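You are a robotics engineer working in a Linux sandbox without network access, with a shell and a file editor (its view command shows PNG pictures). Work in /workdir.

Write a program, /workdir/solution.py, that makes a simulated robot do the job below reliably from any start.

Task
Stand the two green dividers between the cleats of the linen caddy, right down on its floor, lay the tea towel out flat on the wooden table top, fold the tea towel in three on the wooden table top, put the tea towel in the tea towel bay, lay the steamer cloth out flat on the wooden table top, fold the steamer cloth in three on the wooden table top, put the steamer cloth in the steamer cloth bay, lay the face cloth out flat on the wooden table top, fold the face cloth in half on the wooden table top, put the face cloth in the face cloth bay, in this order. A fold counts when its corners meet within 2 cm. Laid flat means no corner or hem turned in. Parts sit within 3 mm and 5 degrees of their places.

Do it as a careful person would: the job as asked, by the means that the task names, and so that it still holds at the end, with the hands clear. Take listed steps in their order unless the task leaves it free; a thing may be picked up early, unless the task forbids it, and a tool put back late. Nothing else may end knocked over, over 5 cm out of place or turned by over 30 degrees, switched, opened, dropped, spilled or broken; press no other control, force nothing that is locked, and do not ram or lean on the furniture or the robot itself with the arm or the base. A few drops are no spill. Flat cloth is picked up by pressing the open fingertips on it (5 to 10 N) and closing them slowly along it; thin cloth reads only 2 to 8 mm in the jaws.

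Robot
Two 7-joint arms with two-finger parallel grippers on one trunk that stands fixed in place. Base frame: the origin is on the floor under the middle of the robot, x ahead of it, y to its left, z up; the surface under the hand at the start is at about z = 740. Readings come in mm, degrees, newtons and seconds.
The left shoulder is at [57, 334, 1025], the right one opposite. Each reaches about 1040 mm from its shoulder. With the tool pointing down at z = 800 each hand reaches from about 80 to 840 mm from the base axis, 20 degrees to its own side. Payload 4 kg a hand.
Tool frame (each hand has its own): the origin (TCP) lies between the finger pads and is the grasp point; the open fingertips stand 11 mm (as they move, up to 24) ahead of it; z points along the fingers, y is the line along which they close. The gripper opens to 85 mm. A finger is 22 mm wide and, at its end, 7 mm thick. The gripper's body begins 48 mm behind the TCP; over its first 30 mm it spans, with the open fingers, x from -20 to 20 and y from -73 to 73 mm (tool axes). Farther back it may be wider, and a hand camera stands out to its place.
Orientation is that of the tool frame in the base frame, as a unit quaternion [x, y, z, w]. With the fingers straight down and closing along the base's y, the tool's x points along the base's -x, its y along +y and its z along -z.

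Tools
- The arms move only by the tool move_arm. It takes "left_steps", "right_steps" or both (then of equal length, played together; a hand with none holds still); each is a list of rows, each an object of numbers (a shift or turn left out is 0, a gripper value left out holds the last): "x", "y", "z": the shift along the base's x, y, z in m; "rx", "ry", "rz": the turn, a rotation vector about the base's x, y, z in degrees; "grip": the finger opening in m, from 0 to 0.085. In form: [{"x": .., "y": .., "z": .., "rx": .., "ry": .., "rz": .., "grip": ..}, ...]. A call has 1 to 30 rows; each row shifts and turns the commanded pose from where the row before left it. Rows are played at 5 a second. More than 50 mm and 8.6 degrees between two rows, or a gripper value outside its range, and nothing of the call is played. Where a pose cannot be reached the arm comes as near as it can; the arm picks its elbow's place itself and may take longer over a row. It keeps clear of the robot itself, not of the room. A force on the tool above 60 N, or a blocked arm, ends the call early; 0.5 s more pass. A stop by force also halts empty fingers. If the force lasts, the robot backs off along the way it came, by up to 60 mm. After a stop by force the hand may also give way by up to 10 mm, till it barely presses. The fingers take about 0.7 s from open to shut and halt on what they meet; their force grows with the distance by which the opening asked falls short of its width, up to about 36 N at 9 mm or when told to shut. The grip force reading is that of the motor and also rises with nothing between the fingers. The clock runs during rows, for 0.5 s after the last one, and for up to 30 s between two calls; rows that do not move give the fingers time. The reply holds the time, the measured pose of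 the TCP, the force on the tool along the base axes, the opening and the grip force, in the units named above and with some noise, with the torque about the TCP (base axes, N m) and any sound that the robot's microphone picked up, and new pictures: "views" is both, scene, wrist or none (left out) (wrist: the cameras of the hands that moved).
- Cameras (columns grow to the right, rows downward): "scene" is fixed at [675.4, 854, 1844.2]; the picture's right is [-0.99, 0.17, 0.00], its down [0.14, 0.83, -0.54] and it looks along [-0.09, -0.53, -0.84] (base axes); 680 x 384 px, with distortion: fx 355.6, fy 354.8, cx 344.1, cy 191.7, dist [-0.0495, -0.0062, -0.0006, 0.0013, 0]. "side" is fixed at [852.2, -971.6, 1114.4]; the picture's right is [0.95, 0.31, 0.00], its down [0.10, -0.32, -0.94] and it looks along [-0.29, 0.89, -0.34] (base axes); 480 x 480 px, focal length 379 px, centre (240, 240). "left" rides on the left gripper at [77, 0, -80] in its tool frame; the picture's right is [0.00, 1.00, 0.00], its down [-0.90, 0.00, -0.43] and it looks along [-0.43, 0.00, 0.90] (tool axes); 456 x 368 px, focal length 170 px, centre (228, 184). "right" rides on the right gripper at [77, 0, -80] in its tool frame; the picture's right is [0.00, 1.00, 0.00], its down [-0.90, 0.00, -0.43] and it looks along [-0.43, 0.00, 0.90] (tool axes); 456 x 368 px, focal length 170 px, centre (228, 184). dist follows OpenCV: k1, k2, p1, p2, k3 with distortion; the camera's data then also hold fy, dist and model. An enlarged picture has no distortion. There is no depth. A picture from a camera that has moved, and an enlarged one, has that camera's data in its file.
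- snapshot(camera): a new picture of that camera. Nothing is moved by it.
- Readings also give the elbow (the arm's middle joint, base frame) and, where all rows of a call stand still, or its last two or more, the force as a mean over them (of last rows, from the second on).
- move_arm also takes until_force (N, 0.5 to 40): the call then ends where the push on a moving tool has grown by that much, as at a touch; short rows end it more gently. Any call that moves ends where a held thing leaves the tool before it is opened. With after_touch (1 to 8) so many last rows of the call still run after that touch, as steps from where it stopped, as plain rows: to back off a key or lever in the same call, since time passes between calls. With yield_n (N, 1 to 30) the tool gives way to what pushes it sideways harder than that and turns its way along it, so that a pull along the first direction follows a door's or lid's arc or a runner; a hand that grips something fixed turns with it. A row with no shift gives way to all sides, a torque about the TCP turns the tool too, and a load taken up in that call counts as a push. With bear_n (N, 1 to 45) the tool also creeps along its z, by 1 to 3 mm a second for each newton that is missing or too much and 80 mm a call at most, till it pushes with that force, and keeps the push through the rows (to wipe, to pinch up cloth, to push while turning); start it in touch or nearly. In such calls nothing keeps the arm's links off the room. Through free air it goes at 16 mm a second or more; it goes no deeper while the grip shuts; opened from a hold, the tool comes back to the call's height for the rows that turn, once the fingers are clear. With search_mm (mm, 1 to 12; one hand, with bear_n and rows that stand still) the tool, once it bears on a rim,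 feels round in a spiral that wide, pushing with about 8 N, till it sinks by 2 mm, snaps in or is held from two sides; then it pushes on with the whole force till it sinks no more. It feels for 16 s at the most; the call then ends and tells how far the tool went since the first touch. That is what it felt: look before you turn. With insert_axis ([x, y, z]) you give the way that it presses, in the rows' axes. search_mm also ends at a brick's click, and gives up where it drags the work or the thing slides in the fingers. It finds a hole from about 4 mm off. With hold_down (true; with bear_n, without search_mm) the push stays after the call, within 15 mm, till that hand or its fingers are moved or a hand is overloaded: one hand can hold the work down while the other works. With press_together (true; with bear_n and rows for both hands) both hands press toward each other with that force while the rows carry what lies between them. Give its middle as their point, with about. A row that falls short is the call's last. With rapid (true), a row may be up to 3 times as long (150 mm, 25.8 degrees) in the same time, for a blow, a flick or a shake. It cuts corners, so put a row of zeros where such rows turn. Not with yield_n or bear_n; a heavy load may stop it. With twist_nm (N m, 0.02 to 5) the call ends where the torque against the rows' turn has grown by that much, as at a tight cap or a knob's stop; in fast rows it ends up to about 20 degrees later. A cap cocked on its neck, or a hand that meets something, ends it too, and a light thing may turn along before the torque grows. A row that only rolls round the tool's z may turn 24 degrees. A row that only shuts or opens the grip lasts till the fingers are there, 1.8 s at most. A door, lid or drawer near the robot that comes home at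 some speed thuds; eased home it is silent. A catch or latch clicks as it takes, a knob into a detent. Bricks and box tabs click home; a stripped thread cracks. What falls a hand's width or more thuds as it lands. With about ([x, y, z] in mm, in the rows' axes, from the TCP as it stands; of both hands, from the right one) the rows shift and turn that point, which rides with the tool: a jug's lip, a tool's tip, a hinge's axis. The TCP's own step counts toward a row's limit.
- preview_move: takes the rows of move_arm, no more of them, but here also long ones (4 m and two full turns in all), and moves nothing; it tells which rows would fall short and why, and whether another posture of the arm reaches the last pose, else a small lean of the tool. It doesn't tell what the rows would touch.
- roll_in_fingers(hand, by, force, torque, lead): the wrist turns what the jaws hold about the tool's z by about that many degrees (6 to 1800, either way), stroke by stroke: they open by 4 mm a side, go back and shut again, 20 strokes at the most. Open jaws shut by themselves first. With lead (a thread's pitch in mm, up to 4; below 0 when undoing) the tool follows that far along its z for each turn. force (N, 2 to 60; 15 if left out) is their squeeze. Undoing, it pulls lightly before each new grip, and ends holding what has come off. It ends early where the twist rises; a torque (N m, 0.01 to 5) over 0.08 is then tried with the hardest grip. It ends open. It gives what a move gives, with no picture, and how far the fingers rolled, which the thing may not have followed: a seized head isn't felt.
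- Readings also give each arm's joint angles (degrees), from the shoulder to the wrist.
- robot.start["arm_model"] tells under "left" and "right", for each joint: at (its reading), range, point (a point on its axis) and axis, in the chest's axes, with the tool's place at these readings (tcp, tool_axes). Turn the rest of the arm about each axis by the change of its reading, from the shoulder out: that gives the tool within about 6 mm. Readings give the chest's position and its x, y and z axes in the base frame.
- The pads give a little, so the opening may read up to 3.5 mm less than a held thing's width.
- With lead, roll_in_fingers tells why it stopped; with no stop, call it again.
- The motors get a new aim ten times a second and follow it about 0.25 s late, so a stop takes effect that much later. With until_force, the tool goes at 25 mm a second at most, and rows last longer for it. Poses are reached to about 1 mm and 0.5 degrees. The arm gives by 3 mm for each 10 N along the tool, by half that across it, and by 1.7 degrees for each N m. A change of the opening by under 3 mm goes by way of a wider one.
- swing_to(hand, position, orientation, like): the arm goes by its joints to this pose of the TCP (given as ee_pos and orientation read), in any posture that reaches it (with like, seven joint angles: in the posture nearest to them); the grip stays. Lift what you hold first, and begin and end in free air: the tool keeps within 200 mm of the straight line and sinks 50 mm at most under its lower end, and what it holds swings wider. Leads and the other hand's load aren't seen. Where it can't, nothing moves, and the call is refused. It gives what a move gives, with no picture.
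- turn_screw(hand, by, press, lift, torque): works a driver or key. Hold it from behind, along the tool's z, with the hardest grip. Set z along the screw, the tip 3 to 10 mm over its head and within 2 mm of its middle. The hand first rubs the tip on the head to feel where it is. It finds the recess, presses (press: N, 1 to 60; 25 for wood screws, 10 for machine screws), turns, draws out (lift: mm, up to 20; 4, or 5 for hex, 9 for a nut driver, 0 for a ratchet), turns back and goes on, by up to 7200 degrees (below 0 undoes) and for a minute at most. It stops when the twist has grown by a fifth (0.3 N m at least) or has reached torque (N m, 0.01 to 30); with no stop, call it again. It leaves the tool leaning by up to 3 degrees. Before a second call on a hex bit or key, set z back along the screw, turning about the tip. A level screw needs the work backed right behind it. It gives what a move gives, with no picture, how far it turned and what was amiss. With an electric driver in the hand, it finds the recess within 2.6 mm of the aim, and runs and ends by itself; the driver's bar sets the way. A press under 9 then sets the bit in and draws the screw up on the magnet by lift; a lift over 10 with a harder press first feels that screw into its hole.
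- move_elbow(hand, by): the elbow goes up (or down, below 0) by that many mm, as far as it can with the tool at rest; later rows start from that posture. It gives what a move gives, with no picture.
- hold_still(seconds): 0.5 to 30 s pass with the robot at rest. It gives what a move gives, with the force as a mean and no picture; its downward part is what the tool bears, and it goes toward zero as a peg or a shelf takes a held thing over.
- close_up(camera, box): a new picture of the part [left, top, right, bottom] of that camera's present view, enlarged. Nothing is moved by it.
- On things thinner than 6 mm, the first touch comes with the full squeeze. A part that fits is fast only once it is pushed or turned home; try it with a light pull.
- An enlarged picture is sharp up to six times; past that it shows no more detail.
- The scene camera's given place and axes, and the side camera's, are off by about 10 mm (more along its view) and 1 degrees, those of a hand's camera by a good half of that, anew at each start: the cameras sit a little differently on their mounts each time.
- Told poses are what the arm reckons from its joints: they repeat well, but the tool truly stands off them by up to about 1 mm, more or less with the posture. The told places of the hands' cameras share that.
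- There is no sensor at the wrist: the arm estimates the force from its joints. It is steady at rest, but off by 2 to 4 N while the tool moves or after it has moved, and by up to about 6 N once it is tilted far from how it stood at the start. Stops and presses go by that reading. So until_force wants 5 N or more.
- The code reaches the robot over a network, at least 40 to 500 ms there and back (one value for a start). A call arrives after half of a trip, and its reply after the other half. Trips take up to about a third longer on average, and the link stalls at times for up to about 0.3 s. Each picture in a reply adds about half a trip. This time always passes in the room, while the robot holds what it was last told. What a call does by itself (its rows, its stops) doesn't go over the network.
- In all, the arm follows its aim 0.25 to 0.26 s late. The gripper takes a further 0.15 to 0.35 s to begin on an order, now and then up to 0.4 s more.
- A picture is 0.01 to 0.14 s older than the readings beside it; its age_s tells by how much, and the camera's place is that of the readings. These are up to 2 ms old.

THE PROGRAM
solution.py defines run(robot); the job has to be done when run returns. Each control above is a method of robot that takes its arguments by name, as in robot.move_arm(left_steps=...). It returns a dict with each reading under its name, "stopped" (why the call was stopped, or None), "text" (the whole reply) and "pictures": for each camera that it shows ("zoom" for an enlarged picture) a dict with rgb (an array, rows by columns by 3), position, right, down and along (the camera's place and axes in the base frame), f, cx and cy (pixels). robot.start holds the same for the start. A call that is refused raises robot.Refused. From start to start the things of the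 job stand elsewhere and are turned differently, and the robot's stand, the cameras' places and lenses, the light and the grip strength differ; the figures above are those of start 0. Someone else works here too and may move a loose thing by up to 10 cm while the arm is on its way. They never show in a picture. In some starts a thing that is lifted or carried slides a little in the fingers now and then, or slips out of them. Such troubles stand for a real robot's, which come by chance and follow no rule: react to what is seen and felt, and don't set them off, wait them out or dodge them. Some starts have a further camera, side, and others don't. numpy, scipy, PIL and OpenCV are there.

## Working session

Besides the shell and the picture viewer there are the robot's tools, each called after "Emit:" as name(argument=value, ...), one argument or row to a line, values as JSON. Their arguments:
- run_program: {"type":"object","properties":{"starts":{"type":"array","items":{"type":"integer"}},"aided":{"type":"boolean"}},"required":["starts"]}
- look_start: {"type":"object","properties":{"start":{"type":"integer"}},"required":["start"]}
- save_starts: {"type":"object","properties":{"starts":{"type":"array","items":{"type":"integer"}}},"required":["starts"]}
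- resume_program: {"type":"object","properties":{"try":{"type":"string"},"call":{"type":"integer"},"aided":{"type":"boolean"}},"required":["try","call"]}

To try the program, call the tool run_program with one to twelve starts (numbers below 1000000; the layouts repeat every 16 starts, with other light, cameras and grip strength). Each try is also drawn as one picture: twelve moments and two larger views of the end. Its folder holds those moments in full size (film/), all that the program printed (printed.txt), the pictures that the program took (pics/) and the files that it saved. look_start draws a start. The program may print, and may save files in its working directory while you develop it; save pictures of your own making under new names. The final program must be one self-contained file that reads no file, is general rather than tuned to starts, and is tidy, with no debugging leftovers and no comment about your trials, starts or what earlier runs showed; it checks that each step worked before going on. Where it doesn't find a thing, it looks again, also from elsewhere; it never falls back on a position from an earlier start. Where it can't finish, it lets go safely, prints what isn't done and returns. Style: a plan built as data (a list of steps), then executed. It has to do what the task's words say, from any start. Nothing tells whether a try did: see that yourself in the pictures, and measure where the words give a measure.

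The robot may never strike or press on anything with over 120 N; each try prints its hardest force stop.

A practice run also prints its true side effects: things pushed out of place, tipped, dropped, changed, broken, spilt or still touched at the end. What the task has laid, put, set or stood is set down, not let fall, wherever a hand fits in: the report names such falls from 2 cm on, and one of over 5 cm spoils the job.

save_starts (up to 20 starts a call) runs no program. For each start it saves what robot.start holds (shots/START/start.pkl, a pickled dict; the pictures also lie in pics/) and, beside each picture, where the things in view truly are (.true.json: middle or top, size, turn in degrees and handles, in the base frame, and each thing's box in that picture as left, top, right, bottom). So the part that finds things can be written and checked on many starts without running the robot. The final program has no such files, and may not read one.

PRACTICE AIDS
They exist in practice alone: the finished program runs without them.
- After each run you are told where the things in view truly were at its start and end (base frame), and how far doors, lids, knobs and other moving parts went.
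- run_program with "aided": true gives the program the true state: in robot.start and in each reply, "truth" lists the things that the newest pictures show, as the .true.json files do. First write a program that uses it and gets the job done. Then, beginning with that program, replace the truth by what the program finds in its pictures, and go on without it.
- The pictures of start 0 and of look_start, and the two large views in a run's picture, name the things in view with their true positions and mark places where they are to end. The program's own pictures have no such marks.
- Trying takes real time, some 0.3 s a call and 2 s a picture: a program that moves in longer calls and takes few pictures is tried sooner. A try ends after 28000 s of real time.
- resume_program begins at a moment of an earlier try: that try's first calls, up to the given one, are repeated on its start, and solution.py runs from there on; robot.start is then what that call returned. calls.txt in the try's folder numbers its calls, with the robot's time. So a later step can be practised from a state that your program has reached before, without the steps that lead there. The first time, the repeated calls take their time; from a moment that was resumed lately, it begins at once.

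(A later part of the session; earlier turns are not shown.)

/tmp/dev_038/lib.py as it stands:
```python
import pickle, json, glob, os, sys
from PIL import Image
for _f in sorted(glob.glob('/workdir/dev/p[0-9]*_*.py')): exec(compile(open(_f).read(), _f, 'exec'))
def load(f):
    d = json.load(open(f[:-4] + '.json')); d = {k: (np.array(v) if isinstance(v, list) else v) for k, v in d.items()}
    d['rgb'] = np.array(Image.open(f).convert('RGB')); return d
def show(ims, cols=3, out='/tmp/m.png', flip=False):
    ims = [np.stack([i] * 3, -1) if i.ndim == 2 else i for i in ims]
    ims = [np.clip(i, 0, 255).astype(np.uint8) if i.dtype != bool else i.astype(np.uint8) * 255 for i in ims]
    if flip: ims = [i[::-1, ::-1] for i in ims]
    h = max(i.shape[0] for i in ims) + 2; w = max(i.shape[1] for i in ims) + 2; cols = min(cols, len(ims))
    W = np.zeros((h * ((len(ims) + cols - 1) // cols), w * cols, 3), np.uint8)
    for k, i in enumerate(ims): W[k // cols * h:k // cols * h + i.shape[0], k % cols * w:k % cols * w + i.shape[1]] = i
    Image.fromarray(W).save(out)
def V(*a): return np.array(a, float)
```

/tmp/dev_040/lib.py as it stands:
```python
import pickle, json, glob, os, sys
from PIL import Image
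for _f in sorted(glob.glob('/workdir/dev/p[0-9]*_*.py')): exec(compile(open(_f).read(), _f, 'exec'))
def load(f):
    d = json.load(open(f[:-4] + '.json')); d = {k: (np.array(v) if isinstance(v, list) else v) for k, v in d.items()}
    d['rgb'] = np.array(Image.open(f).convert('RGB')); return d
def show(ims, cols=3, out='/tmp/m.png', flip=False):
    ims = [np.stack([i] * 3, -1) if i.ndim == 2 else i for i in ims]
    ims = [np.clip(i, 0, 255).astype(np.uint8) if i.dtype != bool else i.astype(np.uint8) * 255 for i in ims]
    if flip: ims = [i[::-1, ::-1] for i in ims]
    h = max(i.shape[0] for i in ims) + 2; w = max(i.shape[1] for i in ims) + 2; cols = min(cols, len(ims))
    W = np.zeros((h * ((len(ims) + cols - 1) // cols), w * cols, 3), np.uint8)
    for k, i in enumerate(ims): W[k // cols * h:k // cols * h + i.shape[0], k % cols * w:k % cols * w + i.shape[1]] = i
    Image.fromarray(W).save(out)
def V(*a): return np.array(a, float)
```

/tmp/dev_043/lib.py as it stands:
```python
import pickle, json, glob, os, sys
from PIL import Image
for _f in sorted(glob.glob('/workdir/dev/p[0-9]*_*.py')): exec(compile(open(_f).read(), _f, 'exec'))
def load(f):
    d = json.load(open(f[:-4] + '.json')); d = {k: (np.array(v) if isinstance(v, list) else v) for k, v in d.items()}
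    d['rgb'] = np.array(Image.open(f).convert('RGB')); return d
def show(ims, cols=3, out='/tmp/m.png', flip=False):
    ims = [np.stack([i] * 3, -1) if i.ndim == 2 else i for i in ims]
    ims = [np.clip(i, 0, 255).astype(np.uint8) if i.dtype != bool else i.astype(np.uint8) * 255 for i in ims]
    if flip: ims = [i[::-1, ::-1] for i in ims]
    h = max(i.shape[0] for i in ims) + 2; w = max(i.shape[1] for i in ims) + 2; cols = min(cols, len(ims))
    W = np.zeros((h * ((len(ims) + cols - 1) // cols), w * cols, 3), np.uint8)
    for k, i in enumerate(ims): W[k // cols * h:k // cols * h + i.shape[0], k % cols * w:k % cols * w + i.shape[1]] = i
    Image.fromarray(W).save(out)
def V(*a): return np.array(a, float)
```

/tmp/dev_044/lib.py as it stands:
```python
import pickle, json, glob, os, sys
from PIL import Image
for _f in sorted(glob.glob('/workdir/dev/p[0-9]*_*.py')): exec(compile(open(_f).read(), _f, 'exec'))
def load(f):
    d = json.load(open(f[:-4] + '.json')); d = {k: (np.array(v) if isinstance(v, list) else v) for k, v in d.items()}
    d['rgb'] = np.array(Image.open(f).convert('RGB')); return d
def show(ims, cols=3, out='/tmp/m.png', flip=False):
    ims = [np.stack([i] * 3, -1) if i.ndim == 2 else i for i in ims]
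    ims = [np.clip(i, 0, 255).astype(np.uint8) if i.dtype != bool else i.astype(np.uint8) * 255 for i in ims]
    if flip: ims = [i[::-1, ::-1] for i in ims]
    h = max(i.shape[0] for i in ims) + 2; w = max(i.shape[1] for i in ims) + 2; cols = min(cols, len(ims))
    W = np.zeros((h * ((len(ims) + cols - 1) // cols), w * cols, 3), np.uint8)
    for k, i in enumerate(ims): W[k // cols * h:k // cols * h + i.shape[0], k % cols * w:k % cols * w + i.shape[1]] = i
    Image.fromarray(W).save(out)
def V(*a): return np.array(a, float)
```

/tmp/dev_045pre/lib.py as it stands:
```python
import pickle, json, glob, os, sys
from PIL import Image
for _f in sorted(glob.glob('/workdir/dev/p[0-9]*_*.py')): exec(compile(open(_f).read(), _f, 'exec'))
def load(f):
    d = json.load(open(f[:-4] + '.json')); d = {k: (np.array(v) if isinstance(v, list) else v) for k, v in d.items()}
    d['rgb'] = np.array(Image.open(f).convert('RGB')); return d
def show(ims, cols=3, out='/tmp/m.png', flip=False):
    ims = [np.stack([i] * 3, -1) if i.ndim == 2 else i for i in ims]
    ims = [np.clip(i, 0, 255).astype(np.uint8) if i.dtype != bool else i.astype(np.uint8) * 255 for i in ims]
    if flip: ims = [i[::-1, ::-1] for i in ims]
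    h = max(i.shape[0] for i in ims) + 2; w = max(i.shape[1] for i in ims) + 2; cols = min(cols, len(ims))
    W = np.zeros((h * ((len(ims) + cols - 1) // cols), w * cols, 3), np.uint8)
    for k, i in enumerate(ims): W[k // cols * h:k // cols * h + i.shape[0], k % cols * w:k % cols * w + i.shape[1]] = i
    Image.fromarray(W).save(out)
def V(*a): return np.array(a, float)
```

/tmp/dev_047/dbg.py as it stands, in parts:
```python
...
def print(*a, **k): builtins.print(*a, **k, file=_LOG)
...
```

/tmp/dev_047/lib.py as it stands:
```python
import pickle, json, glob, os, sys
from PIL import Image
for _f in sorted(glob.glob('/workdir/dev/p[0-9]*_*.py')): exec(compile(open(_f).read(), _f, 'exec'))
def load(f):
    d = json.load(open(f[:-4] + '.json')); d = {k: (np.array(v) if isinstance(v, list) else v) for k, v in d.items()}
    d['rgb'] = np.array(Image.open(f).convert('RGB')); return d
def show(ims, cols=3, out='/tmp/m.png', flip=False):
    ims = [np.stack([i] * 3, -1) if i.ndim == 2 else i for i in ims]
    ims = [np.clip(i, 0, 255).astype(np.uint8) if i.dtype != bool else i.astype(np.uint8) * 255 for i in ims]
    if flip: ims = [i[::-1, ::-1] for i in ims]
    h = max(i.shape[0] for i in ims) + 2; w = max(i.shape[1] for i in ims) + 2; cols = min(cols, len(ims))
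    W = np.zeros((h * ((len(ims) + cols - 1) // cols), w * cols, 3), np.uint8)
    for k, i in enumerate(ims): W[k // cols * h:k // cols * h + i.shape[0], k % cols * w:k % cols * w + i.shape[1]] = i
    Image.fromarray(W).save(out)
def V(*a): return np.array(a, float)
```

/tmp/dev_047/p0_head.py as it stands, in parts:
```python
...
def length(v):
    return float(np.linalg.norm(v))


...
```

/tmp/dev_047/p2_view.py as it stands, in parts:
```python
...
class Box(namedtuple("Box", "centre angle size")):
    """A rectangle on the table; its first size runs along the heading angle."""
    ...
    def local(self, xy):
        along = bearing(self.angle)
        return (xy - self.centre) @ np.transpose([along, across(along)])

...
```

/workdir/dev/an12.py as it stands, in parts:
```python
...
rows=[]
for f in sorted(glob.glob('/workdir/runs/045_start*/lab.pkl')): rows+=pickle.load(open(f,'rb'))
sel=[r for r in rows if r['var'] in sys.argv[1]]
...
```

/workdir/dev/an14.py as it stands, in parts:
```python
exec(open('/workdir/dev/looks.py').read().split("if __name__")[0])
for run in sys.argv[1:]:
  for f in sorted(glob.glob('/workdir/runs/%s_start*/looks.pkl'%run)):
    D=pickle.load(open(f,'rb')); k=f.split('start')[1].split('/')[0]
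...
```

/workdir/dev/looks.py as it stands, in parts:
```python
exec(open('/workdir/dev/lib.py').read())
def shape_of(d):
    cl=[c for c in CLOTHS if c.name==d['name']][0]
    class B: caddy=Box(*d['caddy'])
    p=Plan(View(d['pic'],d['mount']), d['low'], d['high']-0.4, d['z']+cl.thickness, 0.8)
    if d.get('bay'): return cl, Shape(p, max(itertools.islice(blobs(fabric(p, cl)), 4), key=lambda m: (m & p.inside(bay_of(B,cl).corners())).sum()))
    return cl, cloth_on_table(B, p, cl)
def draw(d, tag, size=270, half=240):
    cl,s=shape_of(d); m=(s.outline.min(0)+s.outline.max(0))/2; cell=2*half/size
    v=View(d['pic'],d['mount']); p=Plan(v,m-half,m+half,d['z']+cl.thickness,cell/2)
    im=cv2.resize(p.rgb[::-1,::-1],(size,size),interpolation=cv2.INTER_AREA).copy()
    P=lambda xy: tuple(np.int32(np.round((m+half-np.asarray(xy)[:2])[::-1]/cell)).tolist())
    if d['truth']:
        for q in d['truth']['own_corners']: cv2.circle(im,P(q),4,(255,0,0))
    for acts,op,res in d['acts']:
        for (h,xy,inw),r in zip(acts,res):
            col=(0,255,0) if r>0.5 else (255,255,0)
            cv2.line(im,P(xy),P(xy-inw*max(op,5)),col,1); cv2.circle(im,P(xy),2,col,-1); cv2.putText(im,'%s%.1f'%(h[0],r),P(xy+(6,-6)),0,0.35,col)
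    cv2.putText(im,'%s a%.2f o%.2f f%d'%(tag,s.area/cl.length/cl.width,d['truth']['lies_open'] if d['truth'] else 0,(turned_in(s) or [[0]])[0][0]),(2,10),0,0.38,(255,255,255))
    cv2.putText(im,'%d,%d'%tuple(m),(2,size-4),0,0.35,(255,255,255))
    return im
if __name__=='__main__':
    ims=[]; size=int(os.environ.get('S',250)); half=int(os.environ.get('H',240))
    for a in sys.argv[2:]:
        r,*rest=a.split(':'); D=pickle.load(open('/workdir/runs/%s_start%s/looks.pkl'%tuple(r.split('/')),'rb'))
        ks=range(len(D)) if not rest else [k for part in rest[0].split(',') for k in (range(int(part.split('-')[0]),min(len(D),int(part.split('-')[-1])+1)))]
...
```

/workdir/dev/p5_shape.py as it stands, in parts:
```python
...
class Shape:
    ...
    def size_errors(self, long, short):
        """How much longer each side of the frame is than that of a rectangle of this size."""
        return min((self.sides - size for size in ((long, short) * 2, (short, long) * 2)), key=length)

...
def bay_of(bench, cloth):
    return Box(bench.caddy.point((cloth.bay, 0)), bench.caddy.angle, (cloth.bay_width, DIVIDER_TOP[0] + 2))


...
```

```bash
cd /workdir && cat > dev/an15.py <<'E'
exec(open('/workdir/dev/looks.py').read().split("if __name__")[0])
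import re
ims=[]
for run in sys.argv[1:]:
  for f in sorted(glob.glob('/workdir/runs/%s_start*/looks.pkl'%run)):
    D=pickle.load(open(f,'rb')); k=f.split('start')[1].split('/')[0]; L=open(f.replace('looks.pkl','log.txt')).read()
    for i,d in enumerate(D):
        if d['bay'] and d['step']=='stow' and d['truth']:
            cl,s=shape_of(d); c=np.array(d['truth']['own_corners']); c0=np.array(D[i-1]['truth']['own_corners'])
            class B: caddy=Box(*d['caddy'])
            bay=bay_of(B,cl); sd=lambda c: [round(length((c[j]-c[j-1])[:2])) for j in range(4)]
            part=L.split('LOOK %d '%(i-1))[1].split('LOOK %d '%i)[0]; rs=re.findall(r'NOTE reseat (.*)',part); op=re.findall(r'OPEN \w+ (\[.*\])',part); st=re.findall(r'turn (-?\d+)',part)
            ok=('DONE' in L.split('LOOK %d '%i)[1].split('\n')[1])
            print(cl.name[:3],k,i,sd(c0),'->',sd(c),'err',np.round(s.size_errors(cl.width,cl.length/cl.layers)).astype(int),'a%.2f'%(s.area/(cl.width*cl.length/cl.layers)),'out',np.round((np.abs(bay.local(s.outline))-np.array(bay.size)/2).max(0)).astype(int),'top',round(d['truth']['top_z']-746),'ok' if ok else 'NO',op[-1],rs[-1].replace(', ',' '),'turn',st[-1])
            if cl.layers==3: ims+=[draw(D[i-1],'%s.%d'%(k,i-1),190,165),draw(d,'%s.%d %s'%(k,i,'' if ok else 'NO'),190,165)]
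show(ims,10)
E
python3 dev/an15.py 048 | sort
```

```text
fac 116 28 [4, 248, 10, 248] -> [1, 247, 4, 249] err [ 2 10  5  8] a1.03 out [ -7 -23] top 15 ok [7.9, 7.6] [6.1 5.0] [(6.1 27) (5.0 22)] turn -1
fac 117 30 [247, 9, 248, 5] -> [247, 7, 248, 12] err [ 2 12  1  8] a1.07 out [ -4 -18] top 17 ok [12.0, 8.4] [11.7 6.3] [(11.7 21) (6.3 8)] turn 1
fac 118 28 [247, 10, 248, 19] -> [243, 16, 250, 36] err [ 4 20  4  1] a1.07 out [  2 -15] top 19 ok [8.4, 8.4] [4.8 7.6] [(4.8 30) (7.6 25)] turn -1
fac 124 27 [249, 12, 249, 7] -> [246, 7, 245, 5] err [4 8 2 8] a1.05 out [-12 -21] top 25 ok [7.6, 6.0] [4.8 5.2] [(4.8 30) (5.2 22)] turn 0
fac 126 25 [12, 245, 11, 247] -> [8, 247, 14, 246] err [-2 12  4 12] a1.01 out [ -3 -14] top 20 ok [10.4, 7.2] [10.8 5.6] [(10.8 25) (5.6 25)] turn 3
ste 116 19 [252, 61, 246, 81] -> [249, 79, 249, 103] err [17  8  4 -1] a1.14 out [ -6 -17] top 21 ok [2.9, 2.9] [2.9 2.5] [(2.9 36) (2.5 36)] turn 4
ste 117 22 [82, 246, 74, 253] -> [81, 241, 78, 255] err [ 3 12  0 -2] a1.04 out [ -6 -16] top 18 ok [6.9, 8.7] [3.9 8.7] [(3.9 22) (8.1 15)] turn 0
ste 118 19 [244, 86, 249, 86] -> [227, 103, 253, 98] err [20 17 15  1] a1.25 out [  9 -14] top 24 ok [5.2, 2.8] [2.4 2.4] [(2.4 30) (2.4 29)] turn 0
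ste 119 18 [253, 88, 247, 86] -> [254, 107, 237, 89] err [12  9 40  2] a1.34 out [  8 -10] top 20 NO [1.9, 2.9] [1.9 2.9] [(1.9 38) (2.9 38)] turn 4
ste 119 43 [246, 81, 247, 85] -> [245, 98, 250, 78] err [  24   83 2783 2964] a1.34 out [21 15] top 17 NO [7.2, 4.8] [6.7 1.9] [(4.1 38) (1.9 38)] turn -1
ste 119 61 [252, 74, 211, 67] -> [253, 79, 207, 99] err [20 49 29 39] a1.27 out [21 14] top 24 NO [8.4, 8.9] [8.4 8.4] [(6.5 30) (7.9 38)] turn 3
ste 120 45 [249, 77, 233, 89] -> [234, 83, 219, 107] err [24  4  2 -7] a1.14 out [ -2 -23] top 22 NO [8.0, 2.7] [4.0 2.7] [(4.0 28) (2.7 28)] turn 1
ste 121 31 [246, 84, 247, 95] -> [227, 115, 250, 105] err [31  3 50  8] a1.48 out [ 14 -18] top 23 NO [2.8, 8.0] [2.8 2.4] [(2.8 29) (2.4 29)] turn 0
ste 121 46 [79, 238, 82, 248] -> [96, 246, 93, 233] err [25 -5 34 10] a1.27 out [ 14 -12] top 19 NO [6.0, 7.2] [2.4 2.8] [(2.4 29) (2.8 29)] turn -3
ste 121 56 [65, 244, 71, 247] -> [69, 239, 59, 256] err [-4  6  5  4] a1.04 out [ 14 -16] top 25 NO [8.0, 2.8] [8.0 2.8] [(8.0 21) (2.8 29)] turn 2
ste 123 29 [104, 254, 101, 245] -> [103, 257, 107, 244] err [31 45 54 39] a1.50 out [22 12] top 16 NO [6.4, 8.8] [2.4 2.8] [(2.4 27) (2.8 35)] turn -3
ste 123 44 [80, 253, 80, 248] -> [91, 253, 81, 243] err [ 5  1 16 13] a1.16 out [ -4 -17] top 17 ok [7.2, 8.0] [6.0 2.4] [(3.6 36) (2.4 30)] turn -5
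ste 124 19 [253, 95, 242, 79] -> [249, 94, 252, 82] err [ 4  3 12  8] a1.13 out [ -8 -17] top 17 ok [6.4, 4.4] [3.2 4.4] [(3.2 29) (4.4 30)] turn -1
ste 125 35 [86, 242, 86, 241] -> [109, 225, 106, 245] err [23 12 17 -1] a1.27 out [  6 -15] top 20 NO [5.3, 4.8] [2.4 2.4] [(2.4 29) (2.4 29)] turn 1
ste 126 17 [246, 80, 242, 85] -> [238, 80, 249, 83] err [7 5 4 3] a1.08 out [  2 -17] top 23 ok [6.8, 5.2] [3.2 3.2] [(3.2 26) (3.2 26)] turn 1
tea 116 10 [115, 235, 109, 252] -> [121, 232, 117, 254] err [ 7  0 -2 10] a1.03 out [ -9 -12] top 29 ok [8.3, 7.2] [3.2 4.3] [(3.2 36) (4.3 36)] turn -2
tea 117 14 [118, 255, 111, 248] -> [135, 254, 124, 246] err [ 5  5 13  7] a1.10 out [-11 -12] top 22 ok [7.2, 8.4] [3.6 7.5] [(3.6 21) (3.3 21)] turn 3
tea 118 10 [115, 239, 112, 252] -> [135, 245, 129, 255] err [11  1 14 16] a1.12 out [ -5 -16] top 18 ok [8.0, 6.0] [2.8 4.0] [(2.8 30) (4.0 21)] turn 0
tea 119 10 [114, 249, 125, 246] -> [117, 246, 121, 257] err [-5  5 -3 11] a1.01 out [-7 -6] top 19 ok [7.2, 7.7] [4.8 5.3] [(4.8 38) (4.8 37)] turn -92
tea 120 16 [123, 243, 113, 245] -> [133, 249, 122, 242] err [ 1  9 -3  9] a1.04 out [ -8 -12] top 21 ok [6.7, 7.1] [5.2 4.8] [(5.2 28) (4.8 28)] turn 1
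tea 121 22 [113, 229, 118, 254] -> [122, 231, 115, 247] err [-2  6 -1  5] a1.02 out [ -3 -12] top 24 ok [4.8, 3.2] [4.8 3.2] [(4.8 28) (3.2 29)] turn 11
tea 122 13 [135, 253, 121, 245] -> [147, 240, 140, 251] err [22  2 21  7] a1.20 out [  1 -12] top 17 NO [3.6, 8.4] [3.1 3.1] [(3.1 25) (3.1 25)] turn 1
tea 122 28 [122, 253, 136, 253] -> [187, 128, 279, 250] err [58 39 86  1] a1.34 out [46 45] top 57 NO [8.7, 2.5] [2.5 2.5] [(2.5 26) (2.5 24)] turn -4
tea 123 22 [113, 252, 139, 250] -> [109, 205, 130, 246] err [-2 -7  9  6] a1.01 out [ 1 -8] top 45 ok [8.0, 6.8] [4.4 2.4] [(4.4 35) (2.4 36)] turn -1
tea 124 9 [114, 246, 116, 249] -> [115, 238, 140, 253] err [-10   3  12   9] a1.04 out [ -9 -11] top 24 ok [7.6, 3.6] [5.2 3.6] [(5.2 30) (3.6 29)] turn 1
tea 125 8 [123, 251, 117, 241] -> [138, 254, 122, 243] err [-8  4 19  7] a1.07 out [ -9 -13] top 24 ok [7.7, 3.3] [6.4 3.3] [(5.9 22) (3.3 28)] turn 2
tea 126 7 [128, 250, 125, 251] -> [147, 258, 131, 247] err [ 7 11 21  8] a1.16 out [  0 -15] top 24 ok [5.2, 6.4] [3.2 2.9] [(3.2 26) (2.9 26)] turn -1
tea 127 8 [119, 251, 120, 243] -> [141, 227, 168, 243] err [29 26 78 -9] a1.25 out [45 12] top 60 NO [10.5, 10.9] [10.5 10.5] [(10.1 22) (10.1 24)] turn -3
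```

View /tmp/m.png

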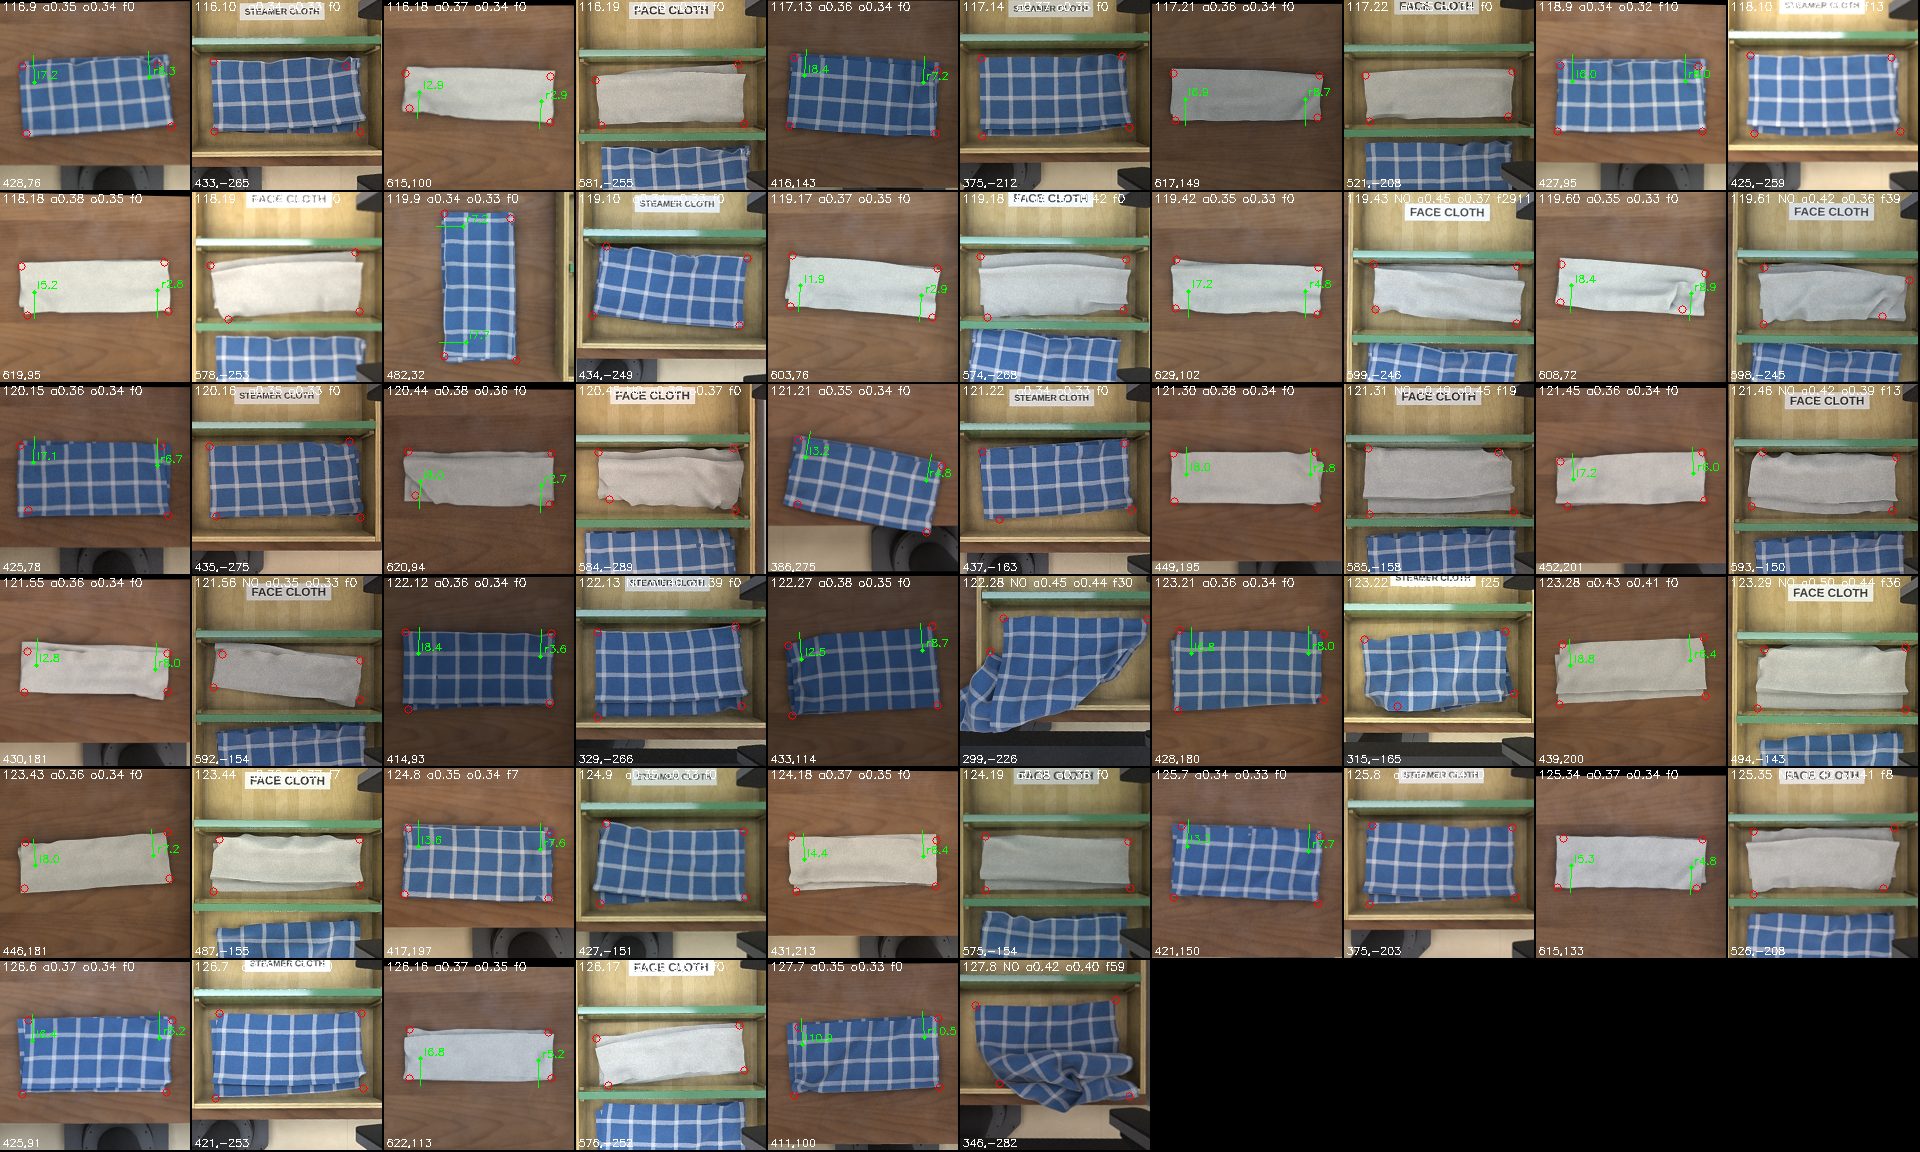

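```bash
cd /workdir && python3 - <<'E'
import pickle,glob,numpy as np,cv2
exec(open('/workdir/dev/lib.py').read())
ims=[]
for f in sorted(glob.glob('runs/045_start*/lab.pkl')):
    for r in pickle.load(open(f,'rb')):
        if r['var'] in 'ADH':
            c0,c1,c2=r['c0'],r['c1'],r['c2']; w=r['way']; lead=np.argsort(-(c0[:,:2]@w))[:2]; out=[]
            for h,tip in enumerate(r['tips']):
                a=min(lead,key=lambda j:np.linalg.norm(c1[j]-tip)); b=min([j for j in range(4) if j not in lead],key=lambda j:np.linalg.norm(c0[j]-c0[a]))
                out.append('o%.1f d0 %3d hang %3d (top dz %+3d dw %+3d, bottom dz %+4d dw %+3d) d2 %3d'%(r['o'][2][h],np.linalg.norm(c0[a]-c0[b]),np.linalg.norm(c1[a]-c1[b]),c1[a][2]-tip[2],(c1[a]-tip)[:2]@w,c1[b][2]-tip[2],(c1[b]-tip)[:2]@w,np.linalg.norm(c2[a]-c2[b])))
            print(r['K'],r['cloth'][:3],r['var'],'rel',r['rel'],' | '.join(out))
            if r['var']=='H':
                for j,p in enumerate(r['pics']):
                    p=p.copy(); cv2.putText(p,'%d %.1f'%(r['K'],r['o'][0 if j<2 else 2][j%2]),(2,12),0,0.45,(255,255,0)); ims.append(p)
show(ims,8)
E
```

```text
100 ste H rel 1 o7.2 d0  76 hang  90 (top dz +38 dw  -5, bottom dz  -51 dw  -4) d2  77 | o3.5 d0  66 hang  77 (top dz +27 dw  +0, bottom dz  -47 dw +17) d2  52
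102 tea H rel 2 o4.8 d0 113 hang 122 (top dz +24 dw  -1, bottom dz  -97 dw  +4) d2 107 | o3.9 d0 116 hang 123 (top dz +27 dw  -2, bottom dz  -95 dw  +8) d2 114
102 tea D rel 2 o1.6 d0 112 hang 179 (top dz  -1 dw  +0, bottom dz -170 dw  -2) d2  89 | o2.8 d0 110 hang 122 (top dz +18 dw  +0, bottom dz  -98 dw +22) d2 103
104 tea D rel 1 o1.9 d0 123 hang 201 (top dz  +5 dw  +0, bottom dz -162 dw +28) d2  98 | o4.1 d0 113 hang 123 (top dz +27 dw  -6, bottom dz  -94 dw  +4) d2 107
107 tea H rel 2 o3.0 d0 110 hang 147 (top dz +26 dw  +0, bottom dz -119 dw +15) d2 140 | o2.7 d0 110 hang 140 (top dz +20 dw  -1, bottom dz -119 dw +10) d2 131
107 tea D rel 2 o3.0 d0 131 hang 113 (top dz  +5 dw  +0, bottom dz -106 dw  +3) d2 123 | o3.0 d0 124 hang 147 (top dz +26 dw  +0, bottom dz -120 dw  +6) d2 133
107 tea H rel 1 o3.4 d0 123 hang 110 (top dz  +1 dw  +0, bottom dz -107 dw +12) d2 118 | o3.0 d0 133 hang 148 (top dz +25 dw  +1, bottom dz -122 dw  +8) d2 141
107 tea D rel 2 o3.4 d0 118 hang 117 (top dz  +3 dw  +0, bottom dz -111 dw +11) d2 135 | o4.2 d0 141 hang 150 (top dz +38 dw  +0, bottom dz -111 dw  +0) d2 140
96 tea D rel 2 o1.7 d0 109 hang 200 (top dz +12 dw  +3, bottom dz -169 dw +16) d2  88 | o6.0 d0 108 hang 103 (top dz  +6 dw  +1, bottom dz  -95 dw  +2) d2 109
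96 tea A rel 2 o3.1 d0 109 hang 131 (top dz +21 dw  -1, bottom dz -109 dw  -5) d2 123 | o7.9 d0 112 hang 127 (top dz +28 dw  -5, bottom dz  -98 dw  -7) d2 119
96 tea A rel 1 o2.9 d0 123 hang 149 (top dz +26 dw  -1, bottom dz -121 dw  -8) d2  85 | o7.9 d0 119 hang 116 (top dz +21 dw  +1, bottom dz  -93 dw  +8) d2 117
96 tea A rel 2 o6.5 d0 117 hang 148 (top dz +24 dw  +4, bottom dz -122 dw  +6) d2 118 | o4.8 d0 127 hang  99 (top dz  +6 dw  +1, bottom dz  -88 dw -19) d2  68
96 tea D rel 2 o2.9 d0 105 hang 125 (top dz +15 dw  -2, bottom dz -109 dw  +9) d2 115 | o2.9 d0 110 hang 126 (top dz +19 dw  -5, bottom dz -106 dw -13) d2 127
97 ste H rel 1 o2.9 d0  77 hang  66 (top dz +15 dw  +1, bottom dz  -49 dw -13) d2  94 | o3.6 d0  64 hang  79 (top dz +24 dw  +0, bottom dz  -54 dw  +8) d2  82
98 tea H rel 1 o6.0 d0 112 hang 125 (top dz +27 dw  -6, bottom dz  -97 dw  +8) d2 112 | o6.5 d0 108 hang 122 (top dz +26 dw  -1, bottom dz  -93 dw +20) d2  80
```

View /tmp/m.png

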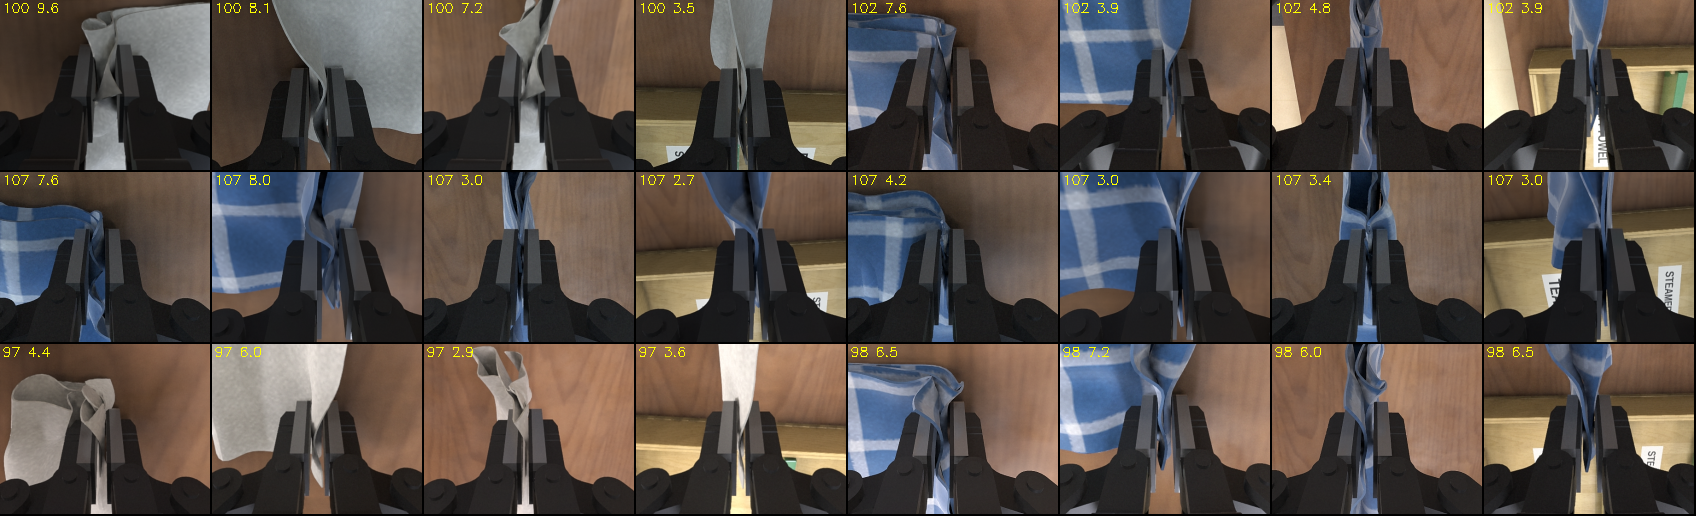

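```bash
cd /workdir && for k in 120 122 127; do echo "== $k"; grep -n -B9 -m1 "hands would meet" runs/048_start$k/log.txt | cut -c1-250; done; grep -c "hands would meet" runs/048_start12[027]/log.txt
```

```text
== 120
157-STROKE unpinch [('right', [388.0, -6.0], -56, 4), ('left', [726.0, 36.0], -141, 1)] turn 83 end [698.  94.] cost 40
158-  #165 t=341.4 real=1134 move_arm 1  L [692.3, 318.3, 771.1] F[0.2, -1.2, 8.5] o2.3/28 j[-2, 59, -7, 62, 8, 59, 52] | R [705.2, -1.8, 766.8] F[0.1, 3.8, -0.5] o2.7/27 j[27, 72, -1, 33, 2, 71, -1]
159-  #166 t=343.1 real=1140 move_arm 5 {'bear_n': 6} L [692.2, 318.6, 771.3] F[0.3, -2.2, 5.8] o2.3/28 j[-2, 59, -7, 62, 8, 59, 52] | R [706.1, -1.8, 765.9] F[-1.4, 3.5, 5.9] o2.7/27 j[27, 72, -1, 33, 2, 71, -1]
160-  #167 t=345.9 real=1148 move_arm 10 {'bear_n': 6} L [721.0, 332.7, 762.6] F[-2.6, 1.8, 5.0] o48.3/1 j[-3, 65, -7, 51, 8, 65, 55] | R [728.7, -24.9, 762.8] F[-1.3, 2.3, 5.5] o48.7/1 j[24, 75, -1, 27, 1, 74, 1]
161-  #168 t=347.2 real=1150 move_arm 2  L [721.1, 332.8, 829.2] F[0.0, 0.7, -2.0] o48.1/0 j[-3, 60, -7, 48, 7, 72, 55] | R [725.7, -25.1, 828.7] F[1.5, 0.2, 0.9] o48.3/0 j[24, 66, -1, 36, 2, 71, 0]
162-  #169 t=350.1 real=1152 move_arm 10  L [521.1, 159.1, 1123.6] F[0.2, 0.8, -0.3] o84.8/0 j[22, 21, 2, 66, 1, 88, -21] | R [539.3, -278.6, 970.6] F[2.1, 1.6, -1.9] o48.3/0 j[10, 20, 4, 97, 0, 53, -6]
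163-  #171 t=352.2 real=1155 move_arm 4  L [603.7, 149.8, 1122.4] F[-0.8, 1.3, -0.3] o84.8/0 j[20, 35, 3, 44, 0, 97, -18] | R [538.8, -278.8, 969.9] F[2.8, 1.3, -2.3] o48.3/0 j[10, 21, 4, 96, 0, 53, -6]
164-LOOK 5 lay_flat tea towel area 1.01 sides [248. 386. 253. 380.] fault [] [[513, -46, 741], [751, -39, 741], [751, 345, 743], [503, 334, 741]] open 0.96 top 750 sides [380, 238, 384, 248]
165-  #174 t=356.7 real=1161 move_arm 10  L [538.0, 421.1, 970.1] F[1.0, 1.4, 0.3] o85.3/0 j[-9, 21, 5, 95, -5, 54, 16] | R [538.5, -278.6, 969.9] F[1.4, 0.2, -1.9] o48.3/0 j[10, 21, 4, 96, 0, 53, -6]
166:TROUBLE Trouble 357 lay the tea towel out flat the hands would meet
== 122
430-  #414 t=842.9 real=2141 move_arm 7  L [388.7, -155.9, 781.0] F[1.7, 0.5, -1.4] o13.7/0 j[65, 50, 5, 84, 13, 41, 19] | R [393.2, -366.2, 782.5] F[-3.3, 1.2, -1.9] o13.2/0 j[23, 36, 40, 128, -47, 32, -36]
431-  #415 t=845.3 real=2152 move_arm 8 {'bear_n': 6} L [391.2, -156.2, 773.8] F[0.7, 0.8, 5.8] o13.2/0 j[65, 50, 5, 84, 13, 40, 19] | R [392.7, -365.9, 774.3] F[-4.8, 1.3, 6.5] o12.9/0 j[21, 37, 38, 129, -49, 30, -34]
432-  #416 t=847.5 real=2157 move_arm 7  L [379.2, -155.0, 845.4] F[0.3, 0.8, -1.3] o30.5/0 j[54, 48, -5, 72, 5, 61, 31] | R [379.6, -366.5, 846.9] F[-1.9, 1.9, -0.6] o30.0/0 j[32, 27, 52, 127, -33, 40, -47]
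433-  #417 t=853.0 real=2163 move_arm 24  L [441.6, 419.6, 969.8] F[0.9, -0.9, -1.3] o30.5/0 j[7, 10, 27, 112, -10, 49, 25] | R [330.9, -285.5, 985.2] F[-1.1, 0.2, -2.5] o85.1/0 j[27, -1, 31, 121, -13, 61, 100]
434-LOOK 28 stow tea towel area 0.45 sides [184. 289. 213. 251.] fault [31, 19, 19, 18, 16, 14] [[240, -25, 741], [333, -113, 749], [389, -386, 747], [391, -136, 747]] open 0.44 top 803 sides [188, 128, 279, 250]
435-TROUBLE Undone 853 put the tea towel in its bay the tea towel does not lie folded in its bay
436-put the tea towel in its bay: the tea towel does not lie folded in its bay
437-  #419 t=857.1 real=2169 move_arm 14  L [497.8, 298.2, 1153.0] F[0.8, -0.5, -0.1] o85.1/0 j[19, 14, 21, 72, -5, 90, 1] | R [441.6, -281.4, 969.4] F[-1.9, 0.3, -0.3] o85.1/0 j[40, 9, 37, 114, -7, 48, 0]
438-  #421 t=859.9 real=2173 move_arm 8  L [441.4, 418.4, 969.8] F[0.2, 0.4, -1.1] o85.1/0 j[6, 10, 24, 112, -9, 49, 24] | R [440.7, -281.3, 969.8] F[-1.0, 2.2, -0.7] o85.1/0 j[40, 10, 37, 114, -7, 49, 0]
439:TROUBLE Trouble 860 lay the tea towel out flat the hands would meet
== 127
232-  #260 t=551.2 real=1342 move_arm 7  L [430.8, -152.7, 781.0] F[-0.1, 1.1, 0.2] o27.7/0 j[68, 52, 18, 80, -3, 42, 34] | R [431.3, -364.9, 781.0] F[-3.0, -2.2, 1.5] o28.1/0 j[-9, 31, -2, 134, -18, 1, -66]
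233-  #261 t=553.8 real=1347 move_arm 8 {'bear_n': 6} L [432.4, -153.4, 775.2] F[-3.4, 2.7, 5.9] o27.7/0 j[68, 53, 17, 80, -3, 42, 34] | R [432.2, -364.9, 776.3] F[-3.7, -3.2, 2.3] o27.7/0 j[-9, 32, -3, 134, -18, 0, -66]
234-  #262 t=557.0 real=1351 move_arm 7  L [422.3, -153.7, 846.1] F[0.1, 1.7, 0.4] o30.4/0 j[58, 50, 10, 67, -8, 64, 42] | R [422.5, -365.8, 847.2] F[-0.2, -1.2, 1.2] o30.4/0 j[2, 25, 11, 119, -8, 38, -76]
235-  #263 t=563.0 real=1356 move_arm 24  L [487.8, 420.5, 970.3] F[0.7, 1.7, 0.7] o30.4/0 j[18, 18, 41, 105, -19, 54, 31] | R [378.4, -282.8, 985.8] F[-1.9, -1.4, 0.9] o84.6/0 j[-24, 7, -22, 113, -11, 61, 96]
236-LOOK 8 stow tea towel area 0.42 sides [156. 276. 204. 241.] fault [60, 32, 25, 23, 17] [[298, -185, 767], [276, -411, 761], [442, -387, 747], [433, -144, 747]] open 0.40 top 806 sides [142, 227, 168, 243]
237-TROUBLE Undone 563 put the tea towel in its bay the tea towel does not lie folded in its bay
238-put the tea towel in its bay: the tea towel does not lie folded in its bay
239-  #265 t=568.3 real=1361 move_arm 14  L [544.9, 300.7, 1154.5] F[0.1, 2.1, -0.3] o85.0/0 j[28, 22, 41, 63, -15, 94, 8] | R [488.8, -279.8, 970.0] F[-0.6, 0.3, 1.0] o84.6/0 j[0, 15, -9, 105, 4, 50, -11]
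240-  #267 t=571.7 real=1364 move_arm 8  L [489.2, 421.1, 969.3] F[-0.6, 2.2, 1.0] o85.0/0 j[16, 18, 39, 105, -19, 53, 31] | R [489.3, -278.9, 970.2] F[-1.6, -0.1, -0.2] o84.6/0 j[0, 15, -9, 105, 4, 50, -11]
241:TROUBLE Trouble 572 lay the tea towel out flat the hands would meet
runs/048_start120/log.txt:2
runs/048_start122/log.txt:116
runs/048_start127/log.txt:120
```

```bash
cd /workdir && S=190 H=175 python3 dev/looks.py 10 048/119:26-38,48-58 048/120:20-44 048/125:18-25,45-52 048/122:4-9,18-22
```

```text
(no output)
```

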